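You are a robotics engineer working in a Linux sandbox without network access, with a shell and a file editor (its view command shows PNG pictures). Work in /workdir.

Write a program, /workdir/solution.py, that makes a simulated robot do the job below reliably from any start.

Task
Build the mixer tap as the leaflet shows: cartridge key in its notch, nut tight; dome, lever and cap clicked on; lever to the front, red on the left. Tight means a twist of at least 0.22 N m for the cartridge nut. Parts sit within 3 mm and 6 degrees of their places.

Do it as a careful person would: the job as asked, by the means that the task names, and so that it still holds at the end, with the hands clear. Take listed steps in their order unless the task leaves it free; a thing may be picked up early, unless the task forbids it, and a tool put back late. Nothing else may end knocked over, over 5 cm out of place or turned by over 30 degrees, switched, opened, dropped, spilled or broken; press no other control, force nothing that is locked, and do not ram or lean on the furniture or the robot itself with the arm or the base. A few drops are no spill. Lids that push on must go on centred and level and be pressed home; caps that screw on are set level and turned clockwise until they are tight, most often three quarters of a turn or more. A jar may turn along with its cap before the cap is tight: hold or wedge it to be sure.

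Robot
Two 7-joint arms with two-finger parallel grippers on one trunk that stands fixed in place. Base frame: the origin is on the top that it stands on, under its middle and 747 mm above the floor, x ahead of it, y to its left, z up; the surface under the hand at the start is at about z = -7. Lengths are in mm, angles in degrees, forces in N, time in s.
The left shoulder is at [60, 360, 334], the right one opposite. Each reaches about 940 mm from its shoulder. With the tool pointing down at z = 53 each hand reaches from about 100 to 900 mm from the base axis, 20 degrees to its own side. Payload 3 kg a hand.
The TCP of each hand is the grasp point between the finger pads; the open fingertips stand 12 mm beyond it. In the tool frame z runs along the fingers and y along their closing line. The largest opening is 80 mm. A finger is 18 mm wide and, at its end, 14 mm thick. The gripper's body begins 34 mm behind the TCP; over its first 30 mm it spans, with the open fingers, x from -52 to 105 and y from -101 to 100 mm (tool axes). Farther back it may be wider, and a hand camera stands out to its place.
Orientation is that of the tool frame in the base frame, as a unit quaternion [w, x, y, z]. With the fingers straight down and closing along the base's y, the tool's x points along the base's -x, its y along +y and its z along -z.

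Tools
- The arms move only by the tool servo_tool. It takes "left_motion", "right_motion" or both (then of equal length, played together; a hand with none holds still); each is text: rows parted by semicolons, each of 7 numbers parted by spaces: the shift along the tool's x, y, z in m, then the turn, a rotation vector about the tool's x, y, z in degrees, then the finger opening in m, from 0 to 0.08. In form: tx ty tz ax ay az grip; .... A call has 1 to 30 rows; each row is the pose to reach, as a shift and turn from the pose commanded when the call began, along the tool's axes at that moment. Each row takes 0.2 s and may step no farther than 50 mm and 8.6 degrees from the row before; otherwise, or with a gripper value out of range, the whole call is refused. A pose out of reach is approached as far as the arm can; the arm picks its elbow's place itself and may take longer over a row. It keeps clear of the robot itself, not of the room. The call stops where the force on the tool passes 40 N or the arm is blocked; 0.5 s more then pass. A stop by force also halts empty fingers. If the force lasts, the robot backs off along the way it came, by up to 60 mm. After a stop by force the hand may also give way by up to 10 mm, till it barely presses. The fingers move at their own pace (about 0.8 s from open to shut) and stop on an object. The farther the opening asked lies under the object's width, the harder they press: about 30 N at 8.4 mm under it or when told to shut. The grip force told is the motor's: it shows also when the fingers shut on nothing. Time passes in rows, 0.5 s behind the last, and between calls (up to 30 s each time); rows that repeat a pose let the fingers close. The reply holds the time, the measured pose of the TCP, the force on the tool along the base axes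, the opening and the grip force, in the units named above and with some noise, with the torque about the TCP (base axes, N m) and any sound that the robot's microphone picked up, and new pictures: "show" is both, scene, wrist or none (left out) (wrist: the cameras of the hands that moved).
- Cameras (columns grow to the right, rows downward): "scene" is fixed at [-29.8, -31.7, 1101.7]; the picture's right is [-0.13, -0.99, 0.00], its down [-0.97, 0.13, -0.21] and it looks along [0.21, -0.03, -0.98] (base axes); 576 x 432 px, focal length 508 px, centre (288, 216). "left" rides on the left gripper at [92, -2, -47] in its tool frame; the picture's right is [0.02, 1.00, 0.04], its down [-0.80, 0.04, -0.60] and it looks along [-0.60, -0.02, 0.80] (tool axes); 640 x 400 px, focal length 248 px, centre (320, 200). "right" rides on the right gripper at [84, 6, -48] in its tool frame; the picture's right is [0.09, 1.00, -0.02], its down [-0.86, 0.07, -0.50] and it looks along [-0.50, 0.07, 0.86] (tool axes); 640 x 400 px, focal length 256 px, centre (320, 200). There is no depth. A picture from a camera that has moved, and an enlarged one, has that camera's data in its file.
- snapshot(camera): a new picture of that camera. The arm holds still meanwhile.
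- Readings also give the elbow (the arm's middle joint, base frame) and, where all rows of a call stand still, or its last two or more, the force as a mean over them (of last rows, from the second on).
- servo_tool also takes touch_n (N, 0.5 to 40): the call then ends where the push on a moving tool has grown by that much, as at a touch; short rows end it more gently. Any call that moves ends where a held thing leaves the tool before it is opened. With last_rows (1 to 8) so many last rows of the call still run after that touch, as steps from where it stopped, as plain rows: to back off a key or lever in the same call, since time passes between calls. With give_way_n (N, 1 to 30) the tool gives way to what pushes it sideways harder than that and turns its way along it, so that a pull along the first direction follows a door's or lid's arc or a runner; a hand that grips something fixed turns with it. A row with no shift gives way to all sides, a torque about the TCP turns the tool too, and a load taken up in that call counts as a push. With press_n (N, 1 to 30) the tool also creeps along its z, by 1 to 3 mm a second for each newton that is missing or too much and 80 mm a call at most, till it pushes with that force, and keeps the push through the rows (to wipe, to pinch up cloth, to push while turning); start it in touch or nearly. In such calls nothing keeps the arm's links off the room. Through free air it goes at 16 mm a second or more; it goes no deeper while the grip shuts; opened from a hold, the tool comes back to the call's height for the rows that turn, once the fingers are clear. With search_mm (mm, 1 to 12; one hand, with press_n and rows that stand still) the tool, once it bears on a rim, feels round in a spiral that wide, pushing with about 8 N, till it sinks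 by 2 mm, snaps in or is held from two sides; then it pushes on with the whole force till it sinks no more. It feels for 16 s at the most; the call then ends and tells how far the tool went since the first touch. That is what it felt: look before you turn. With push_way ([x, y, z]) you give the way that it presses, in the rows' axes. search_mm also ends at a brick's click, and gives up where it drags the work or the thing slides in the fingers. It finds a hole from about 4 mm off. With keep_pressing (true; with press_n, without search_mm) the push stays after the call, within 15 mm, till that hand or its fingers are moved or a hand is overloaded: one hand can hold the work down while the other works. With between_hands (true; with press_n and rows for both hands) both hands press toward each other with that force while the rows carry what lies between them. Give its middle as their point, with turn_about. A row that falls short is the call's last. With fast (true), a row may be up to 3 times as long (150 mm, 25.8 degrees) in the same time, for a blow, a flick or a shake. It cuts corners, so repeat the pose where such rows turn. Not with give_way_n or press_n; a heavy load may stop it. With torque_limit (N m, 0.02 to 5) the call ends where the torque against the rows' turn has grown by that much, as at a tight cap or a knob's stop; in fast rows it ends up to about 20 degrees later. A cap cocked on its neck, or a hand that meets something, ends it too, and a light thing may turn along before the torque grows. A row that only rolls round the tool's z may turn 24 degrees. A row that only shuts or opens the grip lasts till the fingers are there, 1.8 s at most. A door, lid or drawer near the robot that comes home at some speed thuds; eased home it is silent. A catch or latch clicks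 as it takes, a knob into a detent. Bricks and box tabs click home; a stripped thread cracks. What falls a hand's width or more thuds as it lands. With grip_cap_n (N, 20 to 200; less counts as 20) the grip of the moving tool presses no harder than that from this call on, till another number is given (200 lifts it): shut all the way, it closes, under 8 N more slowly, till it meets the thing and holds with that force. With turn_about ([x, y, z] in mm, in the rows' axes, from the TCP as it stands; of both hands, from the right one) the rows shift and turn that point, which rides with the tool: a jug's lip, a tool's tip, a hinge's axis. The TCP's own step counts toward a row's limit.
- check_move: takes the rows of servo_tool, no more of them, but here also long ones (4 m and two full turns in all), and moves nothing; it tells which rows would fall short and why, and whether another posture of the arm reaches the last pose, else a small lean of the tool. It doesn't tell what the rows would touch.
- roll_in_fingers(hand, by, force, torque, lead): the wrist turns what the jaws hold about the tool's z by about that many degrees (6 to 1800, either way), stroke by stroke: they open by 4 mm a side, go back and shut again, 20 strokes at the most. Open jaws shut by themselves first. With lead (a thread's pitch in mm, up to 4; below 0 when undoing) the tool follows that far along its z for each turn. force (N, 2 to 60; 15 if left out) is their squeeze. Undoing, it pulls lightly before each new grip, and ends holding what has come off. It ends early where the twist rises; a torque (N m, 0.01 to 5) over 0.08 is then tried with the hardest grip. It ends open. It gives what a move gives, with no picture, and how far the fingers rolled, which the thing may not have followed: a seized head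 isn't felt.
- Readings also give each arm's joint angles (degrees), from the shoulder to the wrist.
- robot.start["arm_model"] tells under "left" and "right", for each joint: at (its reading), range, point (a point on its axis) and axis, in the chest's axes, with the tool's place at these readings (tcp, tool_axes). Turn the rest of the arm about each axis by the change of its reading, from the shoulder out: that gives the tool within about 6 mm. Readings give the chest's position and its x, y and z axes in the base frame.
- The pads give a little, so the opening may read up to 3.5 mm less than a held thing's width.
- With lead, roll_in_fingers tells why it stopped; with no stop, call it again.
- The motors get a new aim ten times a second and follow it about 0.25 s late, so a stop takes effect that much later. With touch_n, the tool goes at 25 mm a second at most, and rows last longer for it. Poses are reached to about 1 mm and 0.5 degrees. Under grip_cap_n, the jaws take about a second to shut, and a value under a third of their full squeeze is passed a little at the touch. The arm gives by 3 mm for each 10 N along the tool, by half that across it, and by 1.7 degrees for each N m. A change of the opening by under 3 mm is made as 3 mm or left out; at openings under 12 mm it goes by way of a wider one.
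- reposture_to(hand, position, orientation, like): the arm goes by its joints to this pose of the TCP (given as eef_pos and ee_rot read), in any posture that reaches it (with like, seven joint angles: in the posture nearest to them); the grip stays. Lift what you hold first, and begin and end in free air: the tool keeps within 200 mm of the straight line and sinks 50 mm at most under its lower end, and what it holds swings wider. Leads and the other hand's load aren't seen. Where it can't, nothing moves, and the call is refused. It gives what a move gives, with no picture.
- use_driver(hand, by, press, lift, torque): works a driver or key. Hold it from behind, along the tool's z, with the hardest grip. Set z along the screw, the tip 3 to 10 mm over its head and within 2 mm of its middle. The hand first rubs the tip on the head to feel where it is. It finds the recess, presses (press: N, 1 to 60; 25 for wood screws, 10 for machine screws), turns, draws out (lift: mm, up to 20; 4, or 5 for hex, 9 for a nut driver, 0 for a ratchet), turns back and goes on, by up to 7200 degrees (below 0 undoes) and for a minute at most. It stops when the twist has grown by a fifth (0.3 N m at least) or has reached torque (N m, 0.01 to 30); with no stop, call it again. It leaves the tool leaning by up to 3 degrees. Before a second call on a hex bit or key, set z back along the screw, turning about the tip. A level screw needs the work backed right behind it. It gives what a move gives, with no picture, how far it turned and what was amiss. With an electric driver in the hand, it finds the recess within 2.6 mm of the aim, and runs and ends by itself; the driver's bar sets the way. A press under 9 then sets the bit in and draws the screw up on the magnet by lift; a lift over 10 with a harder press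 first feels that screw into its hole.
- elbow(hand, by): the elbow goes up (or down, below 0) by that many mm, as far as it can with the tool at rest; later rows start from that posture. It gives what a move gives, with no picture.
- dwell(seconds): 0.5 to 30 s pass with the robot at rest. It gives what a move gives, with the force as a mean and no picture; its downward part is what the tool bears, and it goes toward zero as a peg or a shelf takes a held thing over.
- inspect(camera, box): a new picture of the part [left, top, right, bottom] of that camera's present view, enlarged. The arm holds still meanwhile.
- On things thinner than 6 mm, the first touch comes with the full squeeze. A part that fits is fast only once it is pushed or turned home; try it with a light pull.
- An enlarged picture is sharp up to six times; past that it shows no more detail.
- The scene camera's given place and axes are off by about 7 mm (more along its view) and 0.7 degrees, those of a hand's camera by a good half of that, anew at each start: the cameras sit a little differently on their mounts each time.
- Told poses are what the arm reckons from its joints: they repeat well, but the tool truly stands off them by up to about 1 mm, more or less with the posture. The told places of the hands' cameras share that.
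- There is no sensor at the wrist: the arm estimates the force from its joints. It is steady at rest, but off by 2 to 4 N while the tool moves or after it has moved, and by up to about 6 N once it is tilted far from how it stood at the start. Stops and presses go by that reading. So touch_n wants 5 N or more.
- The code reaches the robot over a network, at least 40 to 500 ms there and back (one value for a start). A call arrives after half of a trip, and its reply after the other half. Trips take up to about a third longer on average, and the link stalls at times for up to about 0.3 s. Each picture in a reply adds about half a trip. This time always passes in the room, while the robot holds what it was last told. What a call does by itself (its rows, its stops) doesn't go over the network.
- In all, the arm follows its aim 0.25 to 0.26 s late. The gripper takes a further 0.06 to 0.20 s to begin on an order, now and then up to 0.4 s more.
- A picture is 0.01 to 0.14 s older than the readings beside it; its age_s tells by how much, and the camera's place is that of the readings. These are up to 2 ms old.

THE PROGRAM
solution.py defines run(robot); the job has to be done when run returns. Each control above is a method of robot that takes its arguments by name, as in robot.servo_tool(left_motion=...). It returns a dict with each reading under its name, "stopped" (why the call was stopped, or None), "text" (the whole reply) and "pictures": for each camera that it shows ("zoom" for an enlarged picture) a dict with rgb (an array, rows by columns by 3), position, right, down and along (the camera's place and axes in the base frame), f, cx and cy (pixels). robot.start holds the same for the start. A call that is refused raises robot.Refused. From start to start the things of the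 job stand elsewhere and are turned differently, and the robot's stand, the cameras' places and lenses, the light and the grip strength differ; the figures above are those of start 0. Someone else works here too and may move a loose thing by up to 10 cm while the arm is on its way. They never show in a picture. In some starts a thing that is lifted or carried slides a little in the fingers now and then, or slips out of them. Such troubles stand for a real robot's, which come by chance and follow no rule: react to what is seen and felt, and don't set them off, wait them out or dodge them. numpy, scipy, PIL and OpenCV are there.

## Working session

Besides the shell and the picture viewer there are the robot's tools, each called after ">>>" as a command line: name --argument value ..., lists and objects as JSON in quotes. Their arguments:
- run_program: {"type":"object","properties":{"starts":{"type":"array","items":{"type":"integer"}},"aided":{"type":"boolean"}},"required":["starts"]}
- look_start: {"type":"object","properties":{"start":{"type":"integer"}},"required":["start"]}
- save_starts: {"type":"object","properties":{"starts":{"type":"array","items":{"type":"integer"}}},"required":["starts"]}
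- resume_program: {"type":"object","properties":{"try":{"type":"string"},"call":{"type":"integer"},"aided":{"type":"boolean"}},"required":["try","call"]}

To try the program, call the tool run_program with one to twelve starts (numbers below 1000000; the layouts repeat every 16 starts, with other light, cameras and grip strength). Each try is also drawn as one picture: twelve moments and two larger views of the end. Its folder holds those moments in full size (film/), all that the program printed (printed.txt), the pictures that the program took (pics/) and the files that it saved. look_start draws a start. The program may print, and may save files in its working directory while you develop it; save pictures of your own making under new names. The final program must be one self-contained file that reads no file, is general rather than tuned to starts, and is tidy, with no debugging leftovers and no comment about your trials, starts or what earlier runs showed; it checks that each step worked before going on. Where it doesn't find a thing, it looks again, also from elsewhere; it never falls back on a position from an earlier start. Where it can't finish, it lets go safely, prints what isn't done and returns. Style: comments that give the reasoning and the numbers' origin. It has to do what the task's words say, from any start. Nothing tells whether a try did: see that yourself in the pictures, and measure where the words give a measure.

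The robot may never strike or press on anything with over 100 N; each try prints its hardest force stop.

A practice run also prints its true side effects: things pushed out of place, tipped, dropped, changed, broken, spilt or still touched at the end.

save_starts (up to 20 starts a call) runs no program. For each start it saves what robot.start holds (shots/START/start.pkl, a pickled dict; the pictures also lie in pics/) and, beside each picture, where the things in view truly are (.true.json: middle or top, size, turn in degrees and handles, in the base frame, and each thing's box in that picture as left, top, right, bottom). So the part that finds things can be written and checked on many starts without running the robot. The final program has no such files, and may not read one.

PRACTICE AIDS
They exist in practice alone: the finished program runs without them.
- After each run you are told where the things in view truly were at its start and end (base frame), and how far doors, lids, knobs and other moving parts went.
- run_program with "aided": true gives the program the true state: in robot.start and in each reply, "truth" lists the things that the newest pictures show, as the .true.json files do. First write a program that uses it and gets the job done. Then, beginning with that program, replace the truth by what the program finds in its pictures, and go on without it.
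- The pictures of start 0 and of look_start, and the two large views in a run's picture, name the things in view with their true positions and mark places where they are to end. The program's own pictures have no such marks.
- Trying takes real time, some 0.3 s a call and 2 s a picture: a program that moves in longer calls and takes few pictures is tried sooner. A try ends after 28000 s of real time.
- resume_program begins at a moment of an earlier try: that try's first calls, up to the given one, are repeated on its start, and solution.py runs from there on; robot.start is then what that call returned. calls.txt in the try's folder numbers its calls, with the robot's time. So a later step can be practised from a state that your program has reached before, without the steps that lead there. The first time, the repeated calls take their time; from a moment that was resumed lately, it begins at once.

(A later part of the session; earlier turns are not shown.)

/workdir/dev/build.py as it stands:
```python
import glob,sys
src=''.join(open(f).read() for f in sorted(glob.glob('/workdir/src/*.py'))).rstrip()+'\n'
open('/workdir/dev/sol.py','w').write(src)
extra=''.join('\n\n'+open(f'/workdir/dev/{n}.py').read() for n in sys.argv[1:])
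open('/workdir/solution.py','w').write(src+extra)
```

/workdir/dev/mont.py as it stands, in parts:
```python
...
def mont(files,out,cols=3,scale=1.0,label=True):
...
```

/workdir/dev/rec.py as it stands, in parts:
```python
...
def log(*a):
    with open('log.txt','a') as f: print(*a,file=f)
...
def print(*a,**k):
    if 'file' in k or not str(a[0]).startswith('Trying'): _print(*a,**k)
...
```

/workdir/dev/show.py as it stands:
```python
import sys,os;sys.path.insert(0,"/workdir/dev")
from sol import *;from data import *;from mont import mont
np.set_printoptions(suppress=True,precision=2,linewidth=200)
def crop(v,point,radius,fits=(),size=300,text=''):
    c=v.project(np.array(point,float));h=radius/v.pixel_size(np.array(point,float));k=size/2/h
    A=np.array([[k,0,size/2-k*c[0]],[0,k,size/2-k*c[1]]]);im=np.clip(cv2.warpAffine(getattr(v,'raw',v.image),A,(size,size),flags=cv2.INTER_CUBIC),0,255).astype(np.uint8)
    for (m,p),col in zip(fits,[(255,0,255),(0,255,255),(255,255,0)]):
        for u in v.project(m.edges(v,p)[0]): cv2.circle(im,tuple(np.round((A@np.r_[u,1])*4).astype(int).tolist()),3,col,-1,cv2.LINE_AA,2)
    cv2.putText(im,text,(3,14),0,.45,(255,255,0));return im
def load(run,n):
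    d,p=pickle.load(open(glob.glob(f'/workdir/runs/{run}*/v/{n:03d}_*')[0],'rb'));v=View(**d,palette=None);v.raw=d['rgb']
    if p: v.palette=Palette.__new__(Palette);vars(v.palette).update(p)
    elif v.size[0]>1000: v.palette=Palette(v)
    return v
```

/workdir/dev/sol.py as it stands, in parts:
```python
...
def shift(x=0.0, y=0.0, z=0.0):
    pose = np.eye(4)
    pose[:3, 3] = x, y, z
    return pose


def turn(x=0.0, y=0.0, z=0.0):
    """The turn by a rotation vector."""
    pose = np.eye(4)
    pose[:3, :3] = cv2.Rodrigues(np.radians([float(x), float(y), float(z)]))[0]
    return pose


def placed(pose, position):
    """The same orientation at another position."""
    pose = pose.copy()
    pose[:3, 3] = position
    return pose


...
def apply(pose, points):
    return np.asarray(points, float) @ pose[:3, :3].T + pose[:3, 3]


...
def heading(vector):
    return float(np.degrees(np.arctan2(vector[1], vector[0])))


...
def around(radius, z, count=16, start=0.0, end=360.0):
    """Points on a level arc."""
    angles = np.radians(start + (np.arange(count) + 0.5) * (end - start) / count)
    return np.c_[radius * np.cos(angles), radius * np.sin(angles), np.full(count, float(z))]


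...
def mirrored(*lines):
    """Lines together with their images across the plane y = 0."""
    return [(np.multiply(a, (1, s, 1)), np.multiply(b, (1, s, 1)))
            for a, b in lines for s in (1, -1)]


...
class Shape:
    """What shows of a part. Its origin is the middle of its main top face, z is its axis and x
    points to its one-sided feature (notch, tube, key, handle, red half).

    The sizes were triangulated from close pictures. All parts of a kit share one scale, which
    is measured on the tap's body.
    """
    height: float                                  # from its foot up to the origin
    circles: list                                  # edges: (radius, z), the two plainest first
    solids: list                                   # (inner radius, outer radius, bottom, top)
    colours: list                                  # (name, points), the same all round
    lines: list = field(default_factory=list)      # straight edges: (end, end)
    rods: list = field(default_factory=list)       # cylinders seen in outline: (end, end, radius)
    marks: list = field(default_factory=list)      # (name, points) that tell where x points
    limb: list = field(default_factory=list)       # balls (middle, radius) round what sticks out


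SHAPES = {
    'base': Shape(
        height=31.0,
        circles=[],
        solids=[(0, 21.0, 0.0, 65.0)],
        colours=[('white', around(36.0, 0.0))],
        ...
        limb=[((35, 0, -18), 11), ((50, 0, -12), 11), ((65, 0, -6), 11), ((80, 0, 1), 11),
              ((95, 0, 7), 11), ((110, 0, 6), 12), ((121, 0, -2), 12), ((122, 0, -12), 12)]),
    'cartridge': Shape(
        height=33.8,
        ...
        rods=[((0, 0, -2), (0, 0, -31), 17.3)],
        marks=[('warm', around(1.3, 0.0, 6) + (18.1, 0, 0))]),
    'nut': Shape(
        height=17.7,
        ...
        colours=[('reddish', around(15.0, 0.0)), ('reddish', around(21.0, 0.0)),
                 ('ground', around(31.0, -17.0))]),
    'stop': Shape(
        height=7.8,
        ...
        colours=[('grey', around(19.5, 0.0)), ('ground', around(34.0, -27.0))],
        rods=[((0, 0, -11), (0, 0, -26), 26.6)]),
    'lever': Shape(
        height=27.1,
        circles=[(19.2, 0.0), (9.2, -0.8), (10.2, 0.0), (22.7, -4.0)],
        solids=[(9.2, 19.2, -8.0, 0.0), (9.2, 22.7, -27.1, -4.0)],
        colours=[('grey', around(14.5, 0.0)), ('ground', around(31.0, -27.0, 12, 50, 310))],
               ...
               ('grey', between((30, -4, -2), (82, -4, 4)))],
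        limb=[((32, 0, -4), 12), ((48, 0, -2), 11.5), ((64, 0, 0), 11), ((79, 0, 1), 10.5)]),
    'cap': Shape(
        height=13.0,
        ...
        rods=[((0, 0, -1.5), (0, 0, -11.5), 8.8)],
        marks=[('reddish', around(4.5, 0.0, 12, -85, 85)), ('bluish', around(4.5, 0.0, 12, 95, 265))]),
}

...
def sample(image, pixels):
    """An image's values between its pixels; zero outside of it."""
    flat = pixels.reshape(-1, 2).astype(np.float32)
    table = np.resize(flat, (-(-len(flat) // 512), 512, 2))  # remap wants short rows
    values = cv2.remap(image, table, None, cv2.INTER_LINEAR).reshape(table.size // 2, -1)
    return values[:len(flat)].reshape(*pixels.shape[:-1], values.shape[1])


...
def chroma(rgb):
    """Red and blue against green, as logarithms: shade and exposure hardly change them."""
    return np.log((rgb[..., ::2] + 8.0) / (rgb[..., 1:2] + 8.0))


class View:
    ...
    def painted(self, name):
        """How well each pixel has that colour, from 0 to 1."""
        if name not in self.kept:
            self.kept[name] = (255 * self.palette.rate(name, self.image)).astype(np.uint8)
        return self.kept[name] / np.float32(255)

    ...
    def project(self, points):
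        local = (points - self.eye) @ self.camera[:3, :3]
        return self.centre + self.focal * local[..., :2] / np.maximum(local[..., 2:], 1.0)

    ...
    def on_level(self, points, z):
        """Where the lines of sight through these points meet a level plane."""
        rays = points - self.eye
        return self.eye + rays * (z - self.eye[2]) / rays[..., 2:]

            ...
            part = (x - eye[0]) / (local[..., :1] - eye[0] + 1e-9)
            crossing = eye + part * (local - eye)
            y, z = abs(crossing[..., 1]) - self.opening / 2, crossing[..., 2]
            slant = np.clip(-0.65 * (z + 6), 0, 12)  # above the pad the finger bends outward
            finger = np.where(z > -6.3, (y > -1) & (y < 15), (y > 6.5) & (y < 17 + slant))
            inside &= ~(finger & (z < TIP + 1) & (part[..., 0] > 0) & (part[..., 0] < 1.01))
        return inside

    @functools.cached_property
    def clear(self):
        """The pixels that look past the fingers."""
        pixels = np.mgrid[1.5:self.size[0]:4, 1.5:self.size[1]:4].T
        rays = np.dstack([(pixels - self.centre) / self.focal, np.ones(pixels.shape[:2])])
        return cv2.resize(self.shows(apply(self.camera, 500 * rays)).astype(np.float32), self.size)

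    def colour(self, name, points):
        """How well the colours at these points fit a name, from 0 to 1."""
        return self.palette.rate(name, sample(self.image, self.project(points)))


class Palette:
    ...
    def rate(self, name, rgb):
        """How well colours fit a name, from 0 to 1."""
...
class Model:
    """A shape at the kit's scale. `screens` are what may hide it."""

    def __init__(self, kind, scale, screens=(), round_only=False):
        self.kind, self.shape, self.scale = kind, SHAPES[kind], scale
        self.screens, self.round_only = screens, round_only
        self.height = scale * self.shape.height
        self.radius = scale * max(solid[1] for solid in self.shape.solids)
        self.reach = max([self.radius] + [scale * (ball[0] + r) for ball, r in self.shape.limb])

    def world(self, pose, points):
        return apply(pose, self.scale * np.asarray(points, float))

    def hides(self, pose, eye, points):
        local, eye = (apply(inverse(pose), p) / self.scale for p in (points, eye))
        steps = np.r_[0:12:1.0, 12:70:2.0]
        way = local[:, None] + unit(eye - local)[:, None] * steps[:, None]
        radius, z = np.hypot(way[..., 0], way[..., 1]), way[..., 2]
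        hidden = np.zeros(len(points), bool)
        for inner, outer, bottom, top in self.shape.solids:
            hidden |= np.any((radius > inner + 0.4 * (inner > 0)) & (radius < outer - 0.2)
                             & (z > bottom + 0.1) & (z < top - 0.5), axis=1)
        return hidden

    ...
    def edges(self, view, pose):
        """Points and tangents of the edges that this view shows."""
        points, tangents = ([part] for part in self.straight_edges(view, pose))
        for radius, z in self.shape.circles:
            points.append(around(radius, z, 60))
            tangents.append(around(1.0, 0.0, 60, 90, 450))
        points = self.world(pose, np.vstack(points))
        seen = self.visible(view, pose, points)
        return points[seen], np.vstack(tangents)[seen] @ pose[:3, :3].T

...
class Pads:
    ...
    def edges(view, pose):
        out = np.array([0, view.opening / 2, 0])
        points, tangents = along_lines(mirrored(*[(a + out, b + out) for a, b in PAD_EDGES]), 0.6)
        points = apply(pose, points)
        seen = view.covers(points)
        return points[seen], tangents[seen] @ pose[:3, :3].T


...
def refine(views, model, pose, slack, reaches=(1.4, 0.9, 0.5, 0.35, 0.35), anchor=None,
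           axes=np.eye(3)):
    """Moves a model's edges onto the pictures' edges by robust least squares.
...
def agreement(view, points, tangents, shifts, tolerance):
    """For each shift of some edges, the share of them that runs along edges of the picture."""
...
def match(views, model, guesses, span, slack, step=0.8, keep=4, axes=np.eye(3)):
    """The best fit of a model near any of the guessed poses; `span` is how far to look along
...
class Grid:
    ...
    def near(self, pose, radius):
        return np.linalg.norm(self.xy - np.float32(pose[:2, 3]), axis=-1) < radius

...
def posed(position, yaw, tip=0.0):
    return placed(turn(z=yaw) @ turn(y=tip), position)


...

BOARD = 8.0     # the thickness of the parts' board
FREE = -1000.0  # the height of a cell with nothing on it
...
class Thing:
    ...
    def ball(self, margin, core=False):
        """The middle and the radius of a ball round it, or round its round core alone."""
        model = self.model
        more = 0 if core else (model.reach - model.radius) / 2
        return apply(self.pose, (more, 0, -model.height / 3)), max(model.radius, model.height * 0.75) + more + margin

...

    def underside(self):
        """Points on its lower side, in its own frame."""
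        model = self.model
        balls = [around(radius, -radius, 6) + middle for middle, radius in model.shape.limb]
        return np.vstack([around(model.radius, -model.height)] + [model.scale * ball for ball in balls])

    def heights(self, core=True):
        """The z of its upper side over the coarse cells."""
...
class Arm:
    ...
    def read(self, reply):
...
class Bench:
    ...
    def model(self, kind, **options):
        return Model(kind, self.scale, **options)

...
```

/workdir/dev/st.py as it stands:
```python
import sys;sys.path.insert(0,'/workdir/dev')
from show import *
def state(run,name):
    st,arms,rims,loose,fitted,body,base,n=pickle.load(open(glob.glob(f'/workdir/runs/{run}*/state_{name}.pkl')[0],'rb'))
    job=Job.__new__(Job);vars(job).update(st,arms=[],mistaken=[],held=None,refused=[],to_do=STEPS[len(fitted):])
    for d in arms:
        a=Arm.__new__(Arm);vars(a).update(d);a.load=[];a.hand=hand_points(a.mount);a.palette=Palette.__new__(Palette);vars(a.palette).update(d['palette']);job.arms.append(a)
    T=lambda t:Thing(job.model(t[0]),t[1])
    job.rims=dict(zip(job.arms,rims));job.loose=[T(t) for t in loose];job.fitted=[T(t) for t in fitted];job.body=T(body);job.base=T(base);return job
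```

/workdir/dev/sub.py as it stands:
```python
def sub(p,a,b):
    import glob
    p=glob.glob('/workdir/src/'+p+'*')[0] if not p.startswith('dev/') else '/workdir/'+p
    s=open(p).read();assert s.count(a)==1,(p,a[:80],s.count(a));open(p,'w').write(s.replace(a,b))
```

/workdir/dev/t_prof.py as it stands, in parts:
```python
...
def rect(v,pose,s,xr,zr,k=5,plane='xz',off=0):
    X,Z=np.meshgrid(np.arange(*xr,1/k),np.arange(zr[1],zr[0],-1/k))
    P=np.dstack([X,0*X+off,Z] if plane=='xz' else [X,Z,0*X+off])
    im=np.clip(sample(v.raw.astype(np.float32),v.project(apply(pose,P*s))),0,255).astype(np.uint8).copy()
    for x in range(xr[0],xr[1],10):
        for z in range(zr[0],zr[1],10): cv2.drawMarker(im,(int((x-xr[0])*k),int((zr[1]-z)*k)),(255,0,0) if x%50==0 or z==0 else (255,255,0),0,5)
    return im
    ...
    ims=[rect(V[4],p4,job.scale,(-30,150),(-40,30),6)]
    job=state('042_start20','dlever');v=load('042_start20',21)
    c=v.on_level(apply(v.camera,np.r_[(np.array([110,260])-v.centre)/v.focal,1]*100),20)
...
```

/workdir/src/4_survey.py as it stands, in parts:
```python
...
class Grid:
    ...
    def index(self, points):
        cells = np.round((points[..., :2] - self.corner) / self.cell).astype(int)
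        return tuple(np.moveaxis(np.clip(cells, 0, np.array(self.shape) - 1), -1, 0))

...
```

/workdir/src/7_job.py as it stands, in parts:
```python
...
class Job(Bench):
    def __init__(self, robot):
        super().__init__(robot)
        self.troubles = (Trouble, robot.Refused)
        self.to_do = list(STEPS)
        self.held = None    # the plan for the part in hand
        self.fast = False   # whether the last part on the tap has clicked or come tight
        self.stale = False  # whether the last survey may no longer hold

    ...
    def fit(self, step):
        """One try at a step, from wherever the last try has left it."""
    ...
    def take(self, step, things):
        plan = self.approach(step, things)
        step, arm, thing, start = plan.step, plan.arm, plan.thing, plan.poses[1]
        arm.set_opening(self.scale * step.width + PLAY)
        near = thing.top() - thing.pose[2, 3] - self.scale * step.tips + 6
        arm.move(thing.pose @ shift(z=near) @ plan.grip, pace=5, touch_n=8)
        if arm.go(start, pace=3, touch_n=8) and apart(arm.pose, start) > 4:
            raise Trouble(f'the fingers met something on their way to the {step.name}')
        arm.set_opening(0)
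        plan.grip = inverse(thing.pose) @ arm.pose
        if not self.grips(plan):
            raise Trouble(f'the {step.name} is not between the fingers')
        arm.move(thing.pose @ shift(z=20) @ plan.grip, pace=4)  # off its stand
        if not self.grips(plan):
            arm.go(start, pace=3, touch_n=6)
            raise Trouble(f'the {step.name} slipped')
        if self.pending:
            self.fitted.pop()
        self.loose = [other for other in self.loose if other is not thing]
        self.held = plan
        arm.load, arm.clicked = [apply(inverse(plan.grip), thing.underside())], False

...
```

View /workdir/dev/m.png

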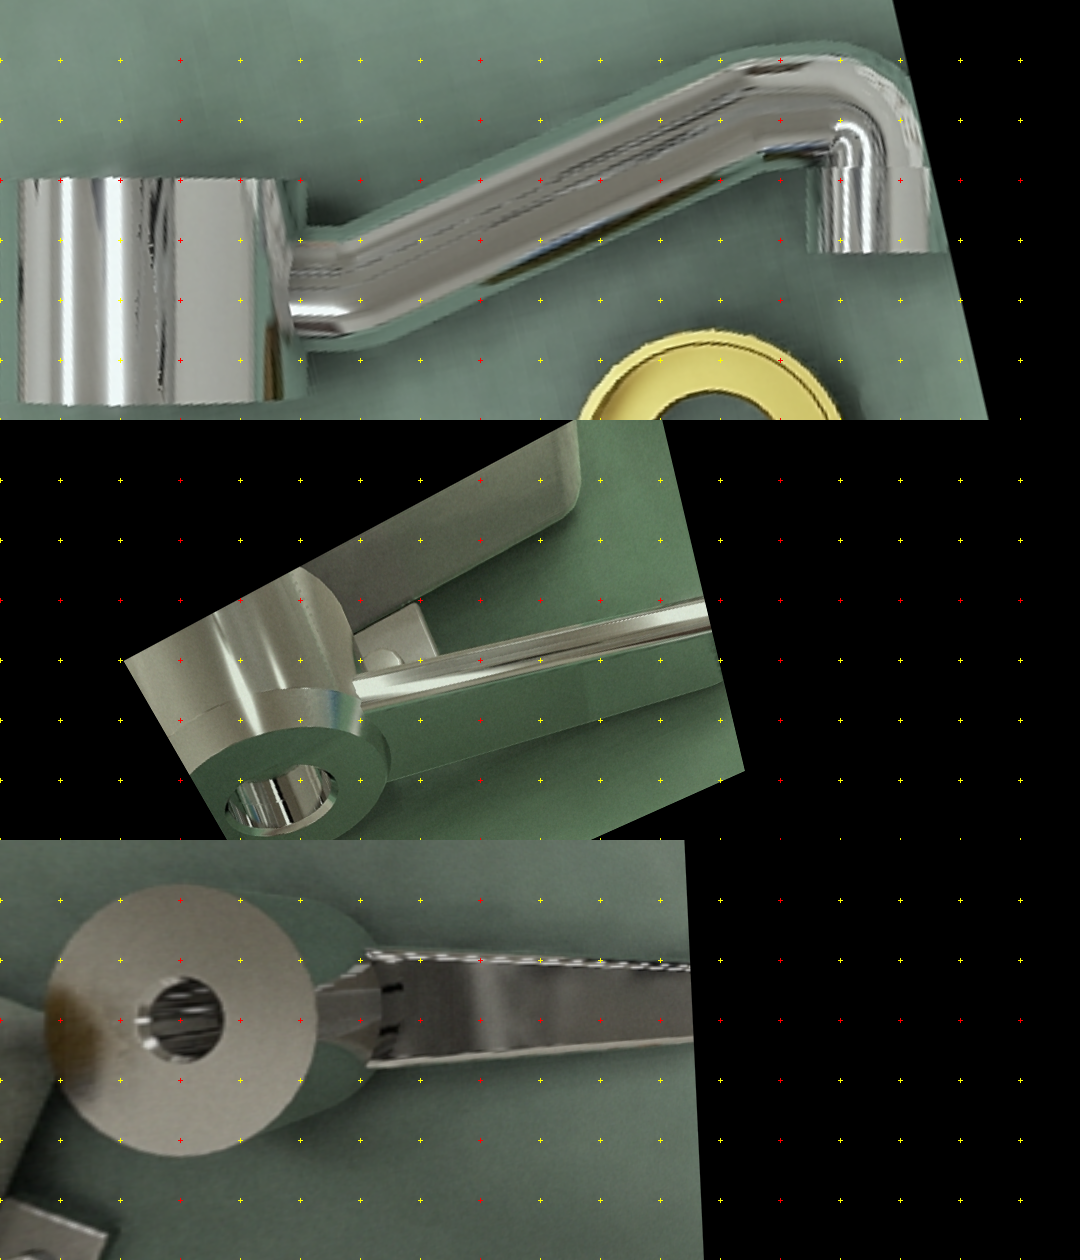

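```bash
cd /workdir && cp -r src bak/src_043
cat > dev/t_prof2.py <<'E'
from t_prof import *
ims=[]
for run,n,px in(('042_start20',21,(110,260)),('042_start29',19,(520,230))):
    job=state(run,'dlever');v=load(run,n)
    c=v.on_level(apply(v.camera,np.r_[(np.array(px)-v.centre)/v.focal,1]*100),20)
    m=job.model('lever',round_only=True);m.shape=replace(m.shape,circles=m.shape.circles+[(22.7,-27.1)])
    g=[placed(turn(z=y)@turn(y=9)@turn(x=r),(*c[:2],job.table+22.7*job.scale))@shift(z=13) for r in(90,-90) for y in range(0,360,3)]
    t=job.loose[-1].pose[:3,3];g=[p for p in g if (t-p[:3,3])@p[:3,0]>20]
    p,s=match([v],m,g,(20,20,0),(9,9,1,1,1,5),1.5,10);print(p[:3,3],np.degrees(np.arcsin(-p[2,:3])),s)
    ims+=[rect(v,p,job.scale,(-30,100),(-30,20),8,off=8*np.sign(p[2,1]))]
mont(ims,'dev/m.png',1,1)
E
dev/py dev/t_prof2.py
```

```text
[400.21 -44.08  22.43] [ 9.01 80.97  0.55] 0.7442300957803422
[319.76 -34.29  15.73] [ 9.   80.98  0.53] 0.262259827333663
```

View /workdir/dev/m.png

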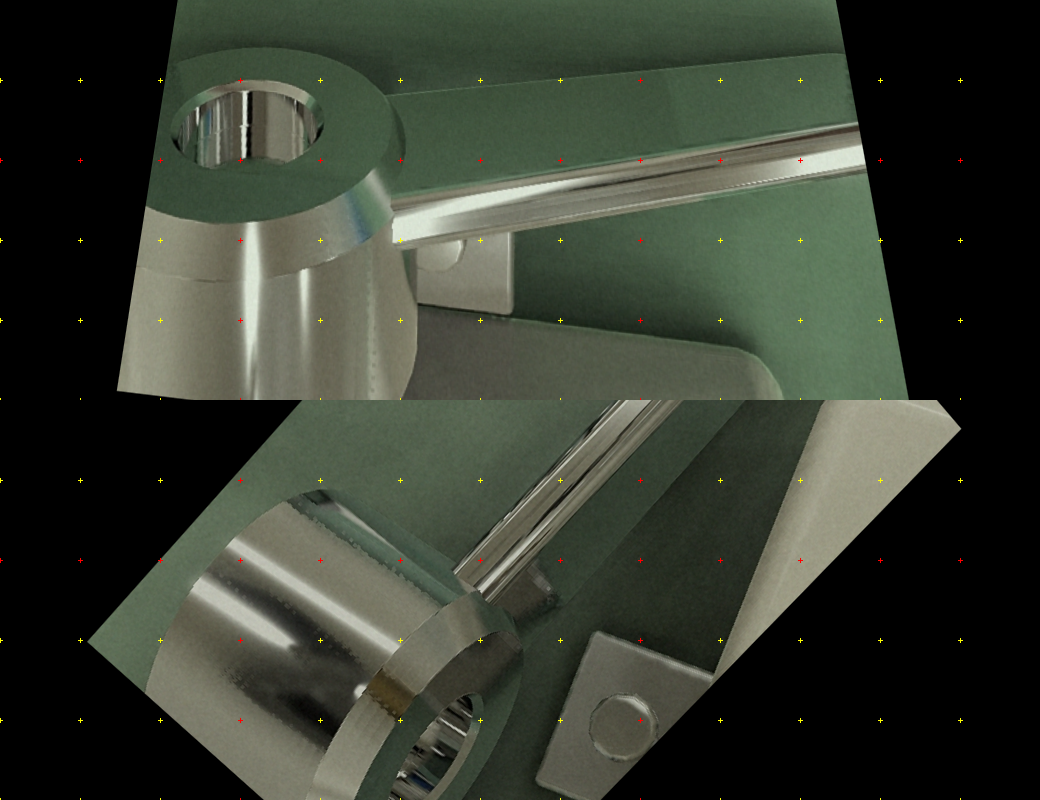

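```bash
cd /workdir && dev/py - <<'E'
from sub import sub
sub('2',"""    circles: list                                  # edges: (radius, z), the two plainest first
""","""    circles: list                                  # edges: (radius, z[, x]), the two plainest first
""")
sub('2',"""    limb: list = field(default_factory=list)       # balls (middle, radius) round what sticks out
""","""    limb: list = field(default_factory=list)       # balls (middle, radius) round what sticks out
    rests: dict = field(default_factory=dict)      # by the rolls about x at which it can lie: x's dip
    fallen: dict = field(default_factory=dict)     # more edges, which show once it has fallen over
""")
sub('2',"""              ((95, 0, 7), 11), ((110, 0, 6), 12), ((121, 0, -2), 12), ((122, 0, -12), 12)]),
""","""              ((95, 0, 10), 11), ((110, 0, 12), 11), ((121, 0, 5), 12), ((121, 0, -1), 12)],
        rests={0: 13, 90: 6, -90: 6, 180: -10},
        fallen=dict(circles=[(25.65, -35.5), (22.05, -35.5), (11.5, -12.0, 120.5)],
                    rods=[((120.5, 0, 1), (120.5, 0, -11), 9.3), ((0, 0, -2), (0, 0, -33), 21.5)])),
""")
sub('2',"""        marks=[('warm', around(1.3, 0.0, 6) + (18.1, 0, 0))]),
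""","""        marks=[('warm', around(1.3, 0.0, 6) + (18.1, 0, 0))],
        rests={0: 0, 90: 0},
        fallen=dict(rods=[((0, 0, 1), (0, 0, 12), 11.4), ((0, 0, 14), (0, 0, 29), 5.3)])),
""")
sub('2',"""                 ('ground', around(31.0, -17.0))]),
""","""                 ('ground', around(31.0, -17.0))],
        rests={0: 0, 180: 0},
        fallen=dict(circles=[(21.2, -17.7)])),
""")
sub('2',"""        rods=[((0, 0, -11), (0, 0, -26), 26.6)]),
""","""        rods=[((0, 0, -11), (0, 0, -26), 26.6)],
        rests={0: 0, 180: 0},
        fallen=dict(circles=[(23.8, -27.3)])),
""")
sub('2',"""        solids=[(9.2, 19.2, -8.0, 0.0), (9.2, 22.7, -27.1, -4.0)],""","""        solids=[(9.2, 19.2, -8.0, 0.0), (7.3, 22.7, -27.1, -4.0)],""")
sub('2',"""((64, 0, 0), 11), ((79, 0, 1), 10.5)]),
""","""((64, 0, 0), 11), ((79, 0, 1), 10.5)],
        rests={0: 0, 90: 9, -90: 9, 180: -3},
        fallen=dict(circles=[(22.7, -27.1), (7.3, -27.1)],
                    lines=mirrored(((28, 10.3, -9.7), (82, 7.5, -0.5))))),
""")
sub('2',"""('bluish', around(4.5, 0.0, 12, 95, 265))]),
""","""('bluish', around(4.5, 0.0, 12, 95, 265))],
        rests={0: 0, 90: 0, 180: 0}),
""")
sub('3',"""    def __init__(self, kind, scale, screens=(), round_only=False):
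        self.kind, self.shape, self.scale = kind, SHAPES[kind], scale
""","""    def __init__(self, kind, scale, screens=(), round_only=False, fallen=False):
        shape = SHAPES[kind]
        if fallen:
            shape = replace(shape, **{name: getattr(shape, name) + more
                                      for name, more in shape.fallen.items()})
        self.kind, self.shape, self.scale = kind, shape, scale
""")
sub('3',"""    def hides(self, pose, eye, points):
        local, eye""","""    @functools.cached_property
    def hull(self):
        \"\"\"Points all round its outside, in its own frame.\"\"\"
        rims = [around(outer, z) for _, outer, *ends in self.shape.solids for z in ends]
        balls = [middle + radius * np.r_[around(1, 0, 8), np.eye(3), -np.eye(3)]
                 for middle, radius in self.shape.limb]
        return self.scale * np.vstack(rims + balls)

    def hides(self, pose, eye, points):
        local, eye""")
sub('3',"""        for radius, z in self.shape.circles:
            points.append(around(radius, z, 60))
""","""        for radius, z, *x in self.shape.circles:
            points.append(apply(shift(*x), around(radius, z, 60)))
""")
sub('4',"""BOARD = 8.0 ""","""def resting(model, roll):
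    \"\"\"A part's pose as it lies at that roll on the plane z = 0, with its middle over the origin.\"\"\"
    pose = turn(y=model.shape.rests.get(roll, 0)) @ turn(roll)
    hull = apply(pose, model.hull)
    x, y, _ = (hull.min(axis=0) + hull.max(axis=0)) / 2
    return shift(-x, -y, -hull[model.hull[:, 0] <= model.radius, 2].min()) @ pose


def lying(views, kind, scale, spot, span):
    \"\"\"How a part most likely lies near a spot of the ground, upright or not, as (merit, thing).\"\"\"
    found = []
    for roll in SHAPES[kind].rests:
        model = Model(kind, scale, fallen=roll != 0)
        yaws = range(0, 360, 4 if model.shape.limb or roll == 90 else 15)
        guesses = [posed(spot, yaw) @ resting(model, roll) for yaw in yaws]
        fits = [match([view], model, guesses, (span, span, 0), (20, 20, 2, 2, 2, 5), 2, 8)
                for view in views]
        pose, best = max(fits, key=lambda fit: fit[1])
        found.append(((best + np.mean([share for _, share in fits])) / 2, Thing(model, pose)))
    return found


BOARD = 8.0 """)
sub('4',"""    def underside(self):
        \"\"\"Points on its lower side, in its own frame.\"\"\"
        model = self.model
        balls = [around(radius, -radius, 6) + middle for middle, radius in model.shape.limb]
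        return np.vstack([around(model.radius, -model.height)] + [model.scale * ball for ball in balls])

""","")
s=open('src/7_job.py').read();open('src/7_job.py','w').write(s.replace('thing.underside()','thing.model.hull'))
E
python3 dev/build.py; cat > dev/t_ly.py <<'E'
from st import *
import time
C=[('048_start23','044_start23','o','spout',[3],(237,-133),24),('048_start23','044_start23','o','spout',[4],(237,-133),24),('048_start23','044_start23','o','spout',[7],(237,-133),12),('048_start23','044_start23','o','spout',[9],(237,-133),12),
('048_start23','044_start23','o','nut',[5],(255,-196),24),('048_start23','044_start23','o','nut',[6],(255,-196),24),
('043_start171','043_start171',7,'lever',[61],(200,-58),12),('041_start144','041_start144',1,'spout',[32],(234,-56),14),('041_start144','041_start144',1,'spout',[27],(255,-88),14),('042_start25','042_start25','dlever','lever',[17],(393,-370),12),('042_start29','042_start29','dlever','lever',[19],(300,-8),12),('042_start21','042_start21','dlever','lever',[20],(493,19),12)]
ims=[]
for run,sr,k,kind,ns,c,span in C:
    job=state(sr,k);V=[load(run,n) for n in ns];t=time.time();f=lying(V,kind,job.scale,(*c,job.table),span);m,th=max(f,key=lambda x:x[0])
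    print(run,kind,ns,[round(x[0],2) for x in f],'%.1fs'%(time.time()-t));ims.append(crop(V[0],*th.ball(8),[(th.model,th.pose)],320))
mont(ims,'dev/m.png',4,1)
E
dev/py dev/t_ly.py
```

```text
048_start23 spout [3] [np.float64(0.21), np.float64(0.1), np.float64(0.48), np.float64(0.16)] 2.7s
048_start23 spout [4] [np.float64(0.31), np.float64(0.25), np.float64(0.41), np.float64(0.24)] 2.8s
048_start23 spout [7] [np.float64(0.18), np.float64(0.17), np.float64(0.24), np.float64(0.17)] 1.4s
048_start23 spout [9] [np.float64(0.21), np.float64(0.28), np.float64(0.38), np.float64(0.14)] 1.3s
048_start23 nut [5] [np.float64(0.4), np.float64(0.71)] 0.4s
048_start23 nut [6] [np.float64(0.48), np.float64(0.53)] 0.4s
043_start171 lever [61] [np.float64(0.28), np.float64(0.2), np.float64(0.33), np.float64(0.76)] 1.3s
041_start144 spout [32] [np.float64(0.2), np.float64(0.16), np.float64(0.22), np.float64(0.6)] 1.4s
041_start144 spout [27] [np.float64(0.8), np.float64(0.29), np.float64(0.29), np.float64(0.2)] 1.5s
042_start25 lever [17] [np.float64(0.23), np.float64(0.61), np.float64(0.42), np.float64(0.24)] 1.2s
042_start29 lever [19] [np.float64(0.22), np.float64(0.39), np.float64(0.27), np.float64(0.24)] 1.2s
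042_start21 lever [20] [np.float64(0.19), np.float64(0.36), np.float64(0.36), np.float64(0.65)] 1.1s
```

View /workdir/dev/m.png

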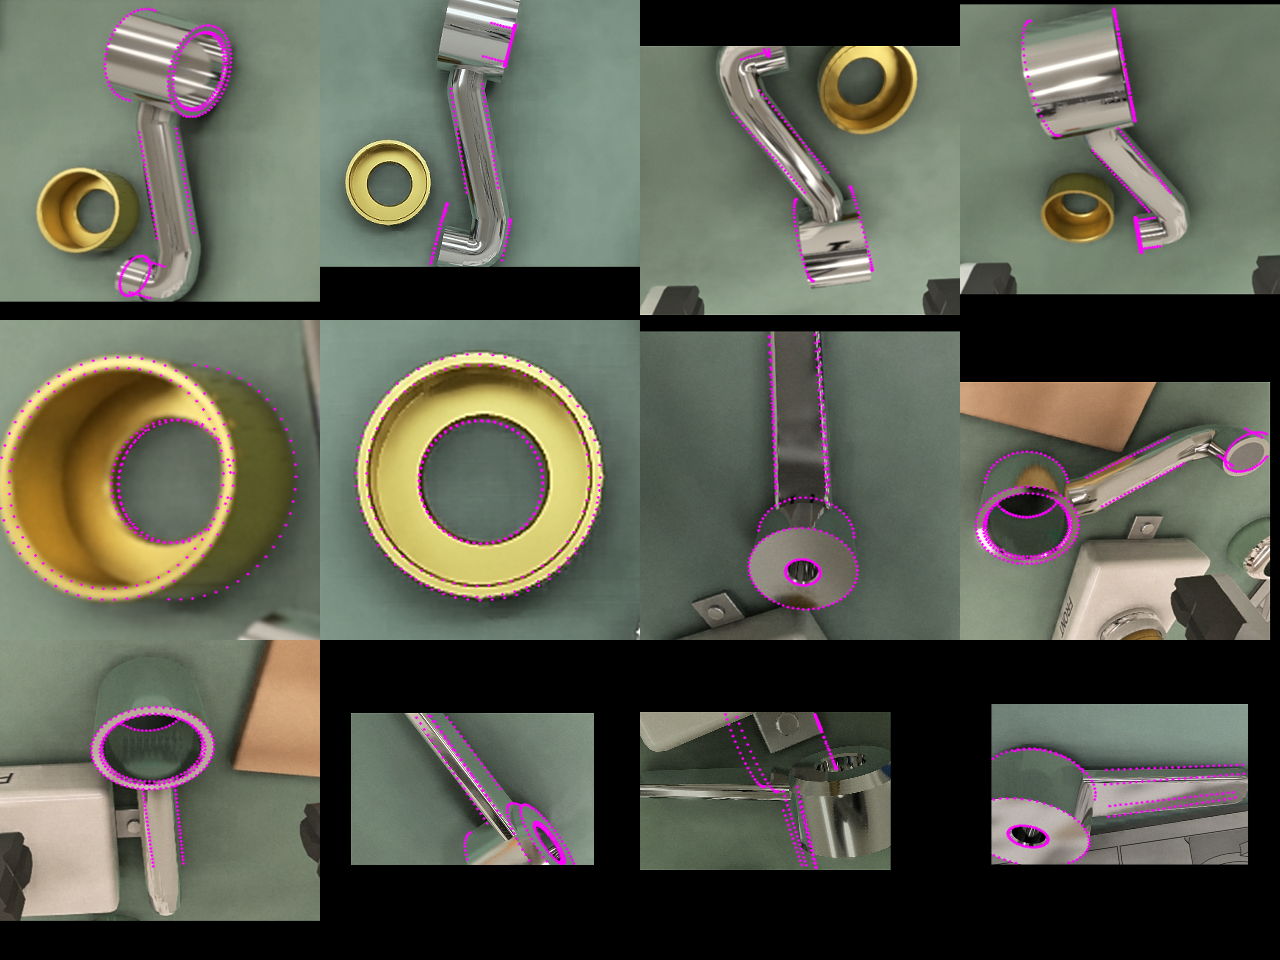

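```bash
cd /workdir && dev/py - <<'E'
from sub import sub
sub('2',"""rods=[((120.5, 0, 1), (120.5, 0, -11), 9.3), ((0, 0, -2), (0, 0, -33), 21.5)])),""","""rods=[((120.5, 0, 1), (120.5, 0, -11), 9.3)])),""")
sub('3',"""    def hides(self, pose, eye, points):
        local, eye""","""    def crest(self, pose):
        \"\"\"Points on what faces up. Everywhere else chrome mirrors the green of the top.\"\"\"
        up = pose[2, :3]
        points = [middle + (radius - 2) * up * (0, 1, 0) for middle, radius in self.shape.limb]
        for inner, outer, bottom, top in self.shape.solids:
            if abs(up[2]) > 0.7:
                points.append(around((inner + outer) / 2, top if up[2] > 0 else bottom))
            else:
                points += [around(outer, z, 5, heading(up) - 50, heading(up) + 50)
                           for z in (bottom + 2, top - 2)]
        return self.world(pose, np.vstack(points))

    def hides(self, pose, eye, points):
        local, eye""")
s=open('src/4_survey.py').read();a=s.index('def lying(');b=s.index('BOARD = 8.0')
open('src/4_survey.py','w').write(s[:a]+'''def match_lying(view, model, guesses, span):
    """Like `match`, but by colour as well: a part on its side shows few and confusing edges."""
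    def covered(pose, shifts):
        return sample(other, view.project(model.crest(pose) + shifts[:, None])).mean(axis=(1, 2)) ** 2

    other, starts = view.painted('other'), []
    shifts = np.mgrid[-span:span + 1:2, -span:span + 1:2, 0:1].reshape(3, -1).T
    for guess in guesses:
        points, tangents = model.edges(view, guess)
        scores = agreement(view, points[::2], tangents[::2], shifts, 1.2) * covered(guess, shifts)
        starts.append((scores.max(), shift(*shifts[scores.argmax()]) @ guess))
    fits = [refine([view], model, start, (3, 3, 2, 3, 3, 4), (2.5, 1.8, 1.2, 0.8, 0.5, 0.4))
            for _, start in sorted(starts, key=lambda start: start[0])[-6:]]
    return max(((pose, share * covered(pose, np.zeros((1, 3)))[0]) for pose, share in fits),
               key=lambda fit: fit[1])


def lying(views, kind, scale, spot, span):
    """The ways in which a part may lie near a spot of the ground, as (merit, thing)."""
    for roll in SHAPES[kind].rests:
        model = Model(kind, scale, fallen=roll != 0)
        yaws = range(0, 360, 3 if model.shape.limb or roll == 90 else 15)
        guesses = [posed(spot, yaw) @ resting(model, roll) for yaw in yaws]
        poses, merits = zip(*(match_lying(view, model, guesses, span) for view in views))
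        yield float(max(merits) + np.mean(merits)) / 2, Thing(model, poses[np.argmax(merits)])


'''+s[b:])
sub('dev/t_ly.py',"f=lying(V,kind,job.scale,(*c,job.table),span)","f=list(lying(V,kind,job.scale,(*c,job.table),span))")
sub('dev/t_ly.py',"(300,-8),12)","(300,-8),30)")
E
python3 dev/build.py; dev/py dev/t_ly.py
```

```text
048_start23 spout [3] [0.08, 0.05, 0.14, 0.06] 3.6s
048_start23 spout [4] [0.09, 0.1, 0.46, 0.05] 3.5s
048_start23 spout [7] [0.03, 0.02, 0.06, 0.02] 1.7s
048_start23 spout [9] [0.02, 0.02, 0.07, 0.03] 1.7s
048_start23 nut [5] [0.35, 0.7] 0.4s
048_start23 nut [6] [0.51, 0.59] 0.4s
043_start171 lever [61] [0.33, 0.17, 0.18, 0.64] 1.7s
041_start144 spout [32] [0.16, 0.1, 0.17, 0.65] 1.8s
041_start144 spout [27] [0.76, 0.11, 0.13, 0.19] 1.7s
042_start25 lever [17] [0.03, 0.11, 0.07, 0.02] 1.6s
042_start29 lever [19] [0.15, 0.58, 0.16, 0.11] 4.2s
042_start21 lever [20] [0.21, 0.28, 0.21, 0.31] 1.8s
```

View /workdir/dev/m.png

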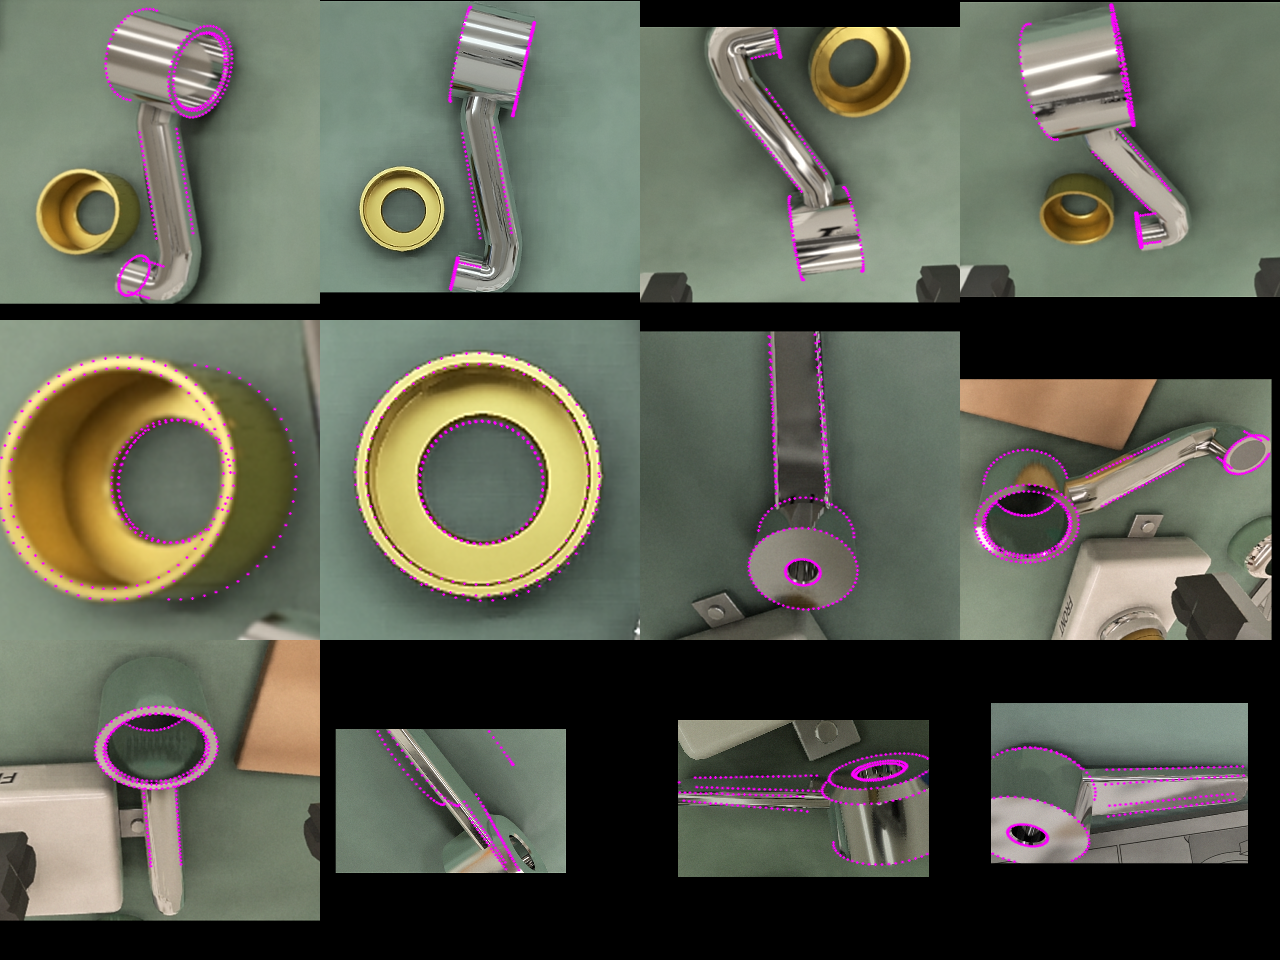

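```bash
cd /workdir && dev/py - <<'E'
from st import *
for n,pts in((3,[(300,80),(315,200),(500,200)]),(4,[(322,80),(320,220),(500,200)]),(9,[(250,80),(330,240),(500,100)])):
    v=load('048_start23',n);p=v.palette;print(n,'white',p.white,'green',p.green)
    for u,w in pts:
        rgb=v.image[w-6:w+6,u-6:u+6].reshape(-1,3);print('  ',rgb.mean(0),np.median(chroma(rgb),0)-p.white,p.rate('other',rgb).mean())
ims=[load('048_start23',n) for n in(1,2)]
mont([np.dstack([(255*v.painted('other')).astype(np.uint8)]*3) for v in ims]+[v.raw for v in ims],'dev/m.png',2,.45)
E
```

```text
3 white [0.08 0.05] green [-0.11 -0.12]
   [206.78 200.89 191.95] [-0.05 -0.09] 0.23151928
   [152.21 145.04 134.  ] [-0.03 -0.12] 0.4785844
   [141.23 156.7  136.87] [-0.18 -0.18] 0.0
4 white [0.02 0.04] green [-0.13 -0.11]
   [125.69 127.19 121.81] [-0.03 -0.09] 0.90601516
   [115.   114.68 106.37] [-0.02 -0.11] 1.0
   [131.02 154.08 139.02] [-0.17 -0.14] 0.0
9 white [0.08 0.05] green [-0.11 -0.12]
   [227.94 224.03 215.98] [-0.06 -0.08] 0.07736618
   [185.23 177.74 164.46] [-0.04 -0.12] 0.31888336
   [107.64 121.55 102.8 ] [-0.19 -0.2 ] 0.0
```

View /workdir/dev/m.png

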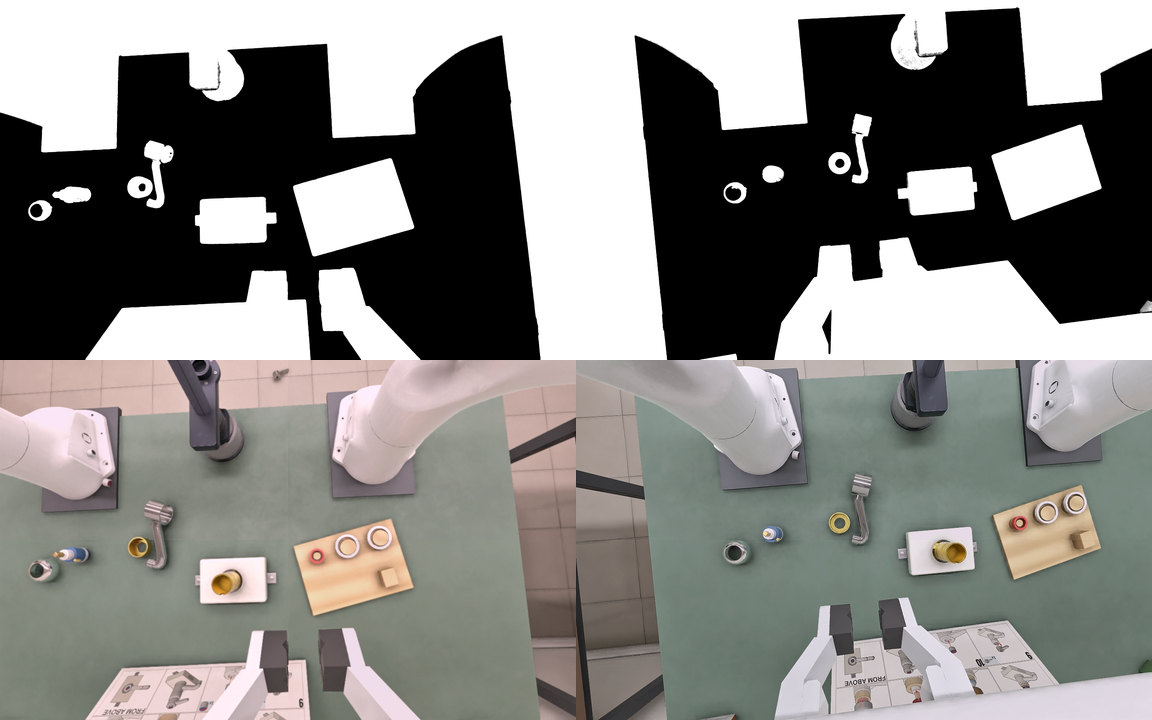

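```bash
cd /workdir && dev/py - <<'E'
from st import *
for run in('048_start23','043_start171','043_start160'):
    fs=sorted(glob.glob(f'runs/{run}/pics/*.png'),key=lambda f:int(f.split('/')[-1].split('_')[0]));n=0
    for i,f in enumerate(fs[:-4]):
        if 'zoom' not in f and all('zoom' in g for g in fs[i+1:i+5]) and int(fs[i+1].split('/')[-1].split('_')[0])==int(f.split('/')[-1].split('_')[0])+1 and n<4:
            n+=1;p=cv2.resize(cv2.imread(f)[...,::-1],None,fx=2,fy=2).astype(float);out=[]
            for g,(u,v) in zip(fs[i+1:i+5],itertools.product((0,640),(0,400))):
                r=np.median(p[v:v+400,u:u+640]/np.maximum(cv2.imread(g)[...,::-1],1),axis=(0,1));out.append(np.log(r[::2]/r[1]))
            print(f.split('/')[1],f.split('/')[-1],*out)
E
```

```text
048_start23 348_left.png [0.09 0.07] [0.08 0.07] [0.09 0.07] [0.08 0.06]
048_start23 353_right.png [0.06 0.05] [0.05 0.05] [0.05 0.05] [0.06 0.05]
043_start171 033_right.png [-0.08  0.01] [-0.08  0.  ] [-0.07 -0.  ] [-0.08  0.  ]
043_start171 385_left.png [0.   0.01] [0.01 0.02] [0.01 0.02] [0.   0.01]
043_start171 390_right.png [-0.08  0.01] [-0.08  0.  ] [-0.07 -0.  ] [-0.08  0.  ]
043_start171 458_left.png [-0.    0.01] [-0.    0.01] [0.   0.02] [0.   0.01]
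043_start160 030_left.png [-0.02 -0.07] [-0.01 -0.07] [-0.01 -0.08] [-0.01 -0.07]
043_start160 035_right.png [-0.   -0.07] [-0.   -0.07] [-0.   -0.07] [-0.   -0.07]
043_start160 708_left.png [-0.01 -0.07] [-0.01 -0.07] [-0.01 -0.08] [-0.01 -0.08]
043_start160 713_right.png [-0.   -0.07] [-0.   -0.08] [-0.   -0.07] [-0.   -0.07]
```

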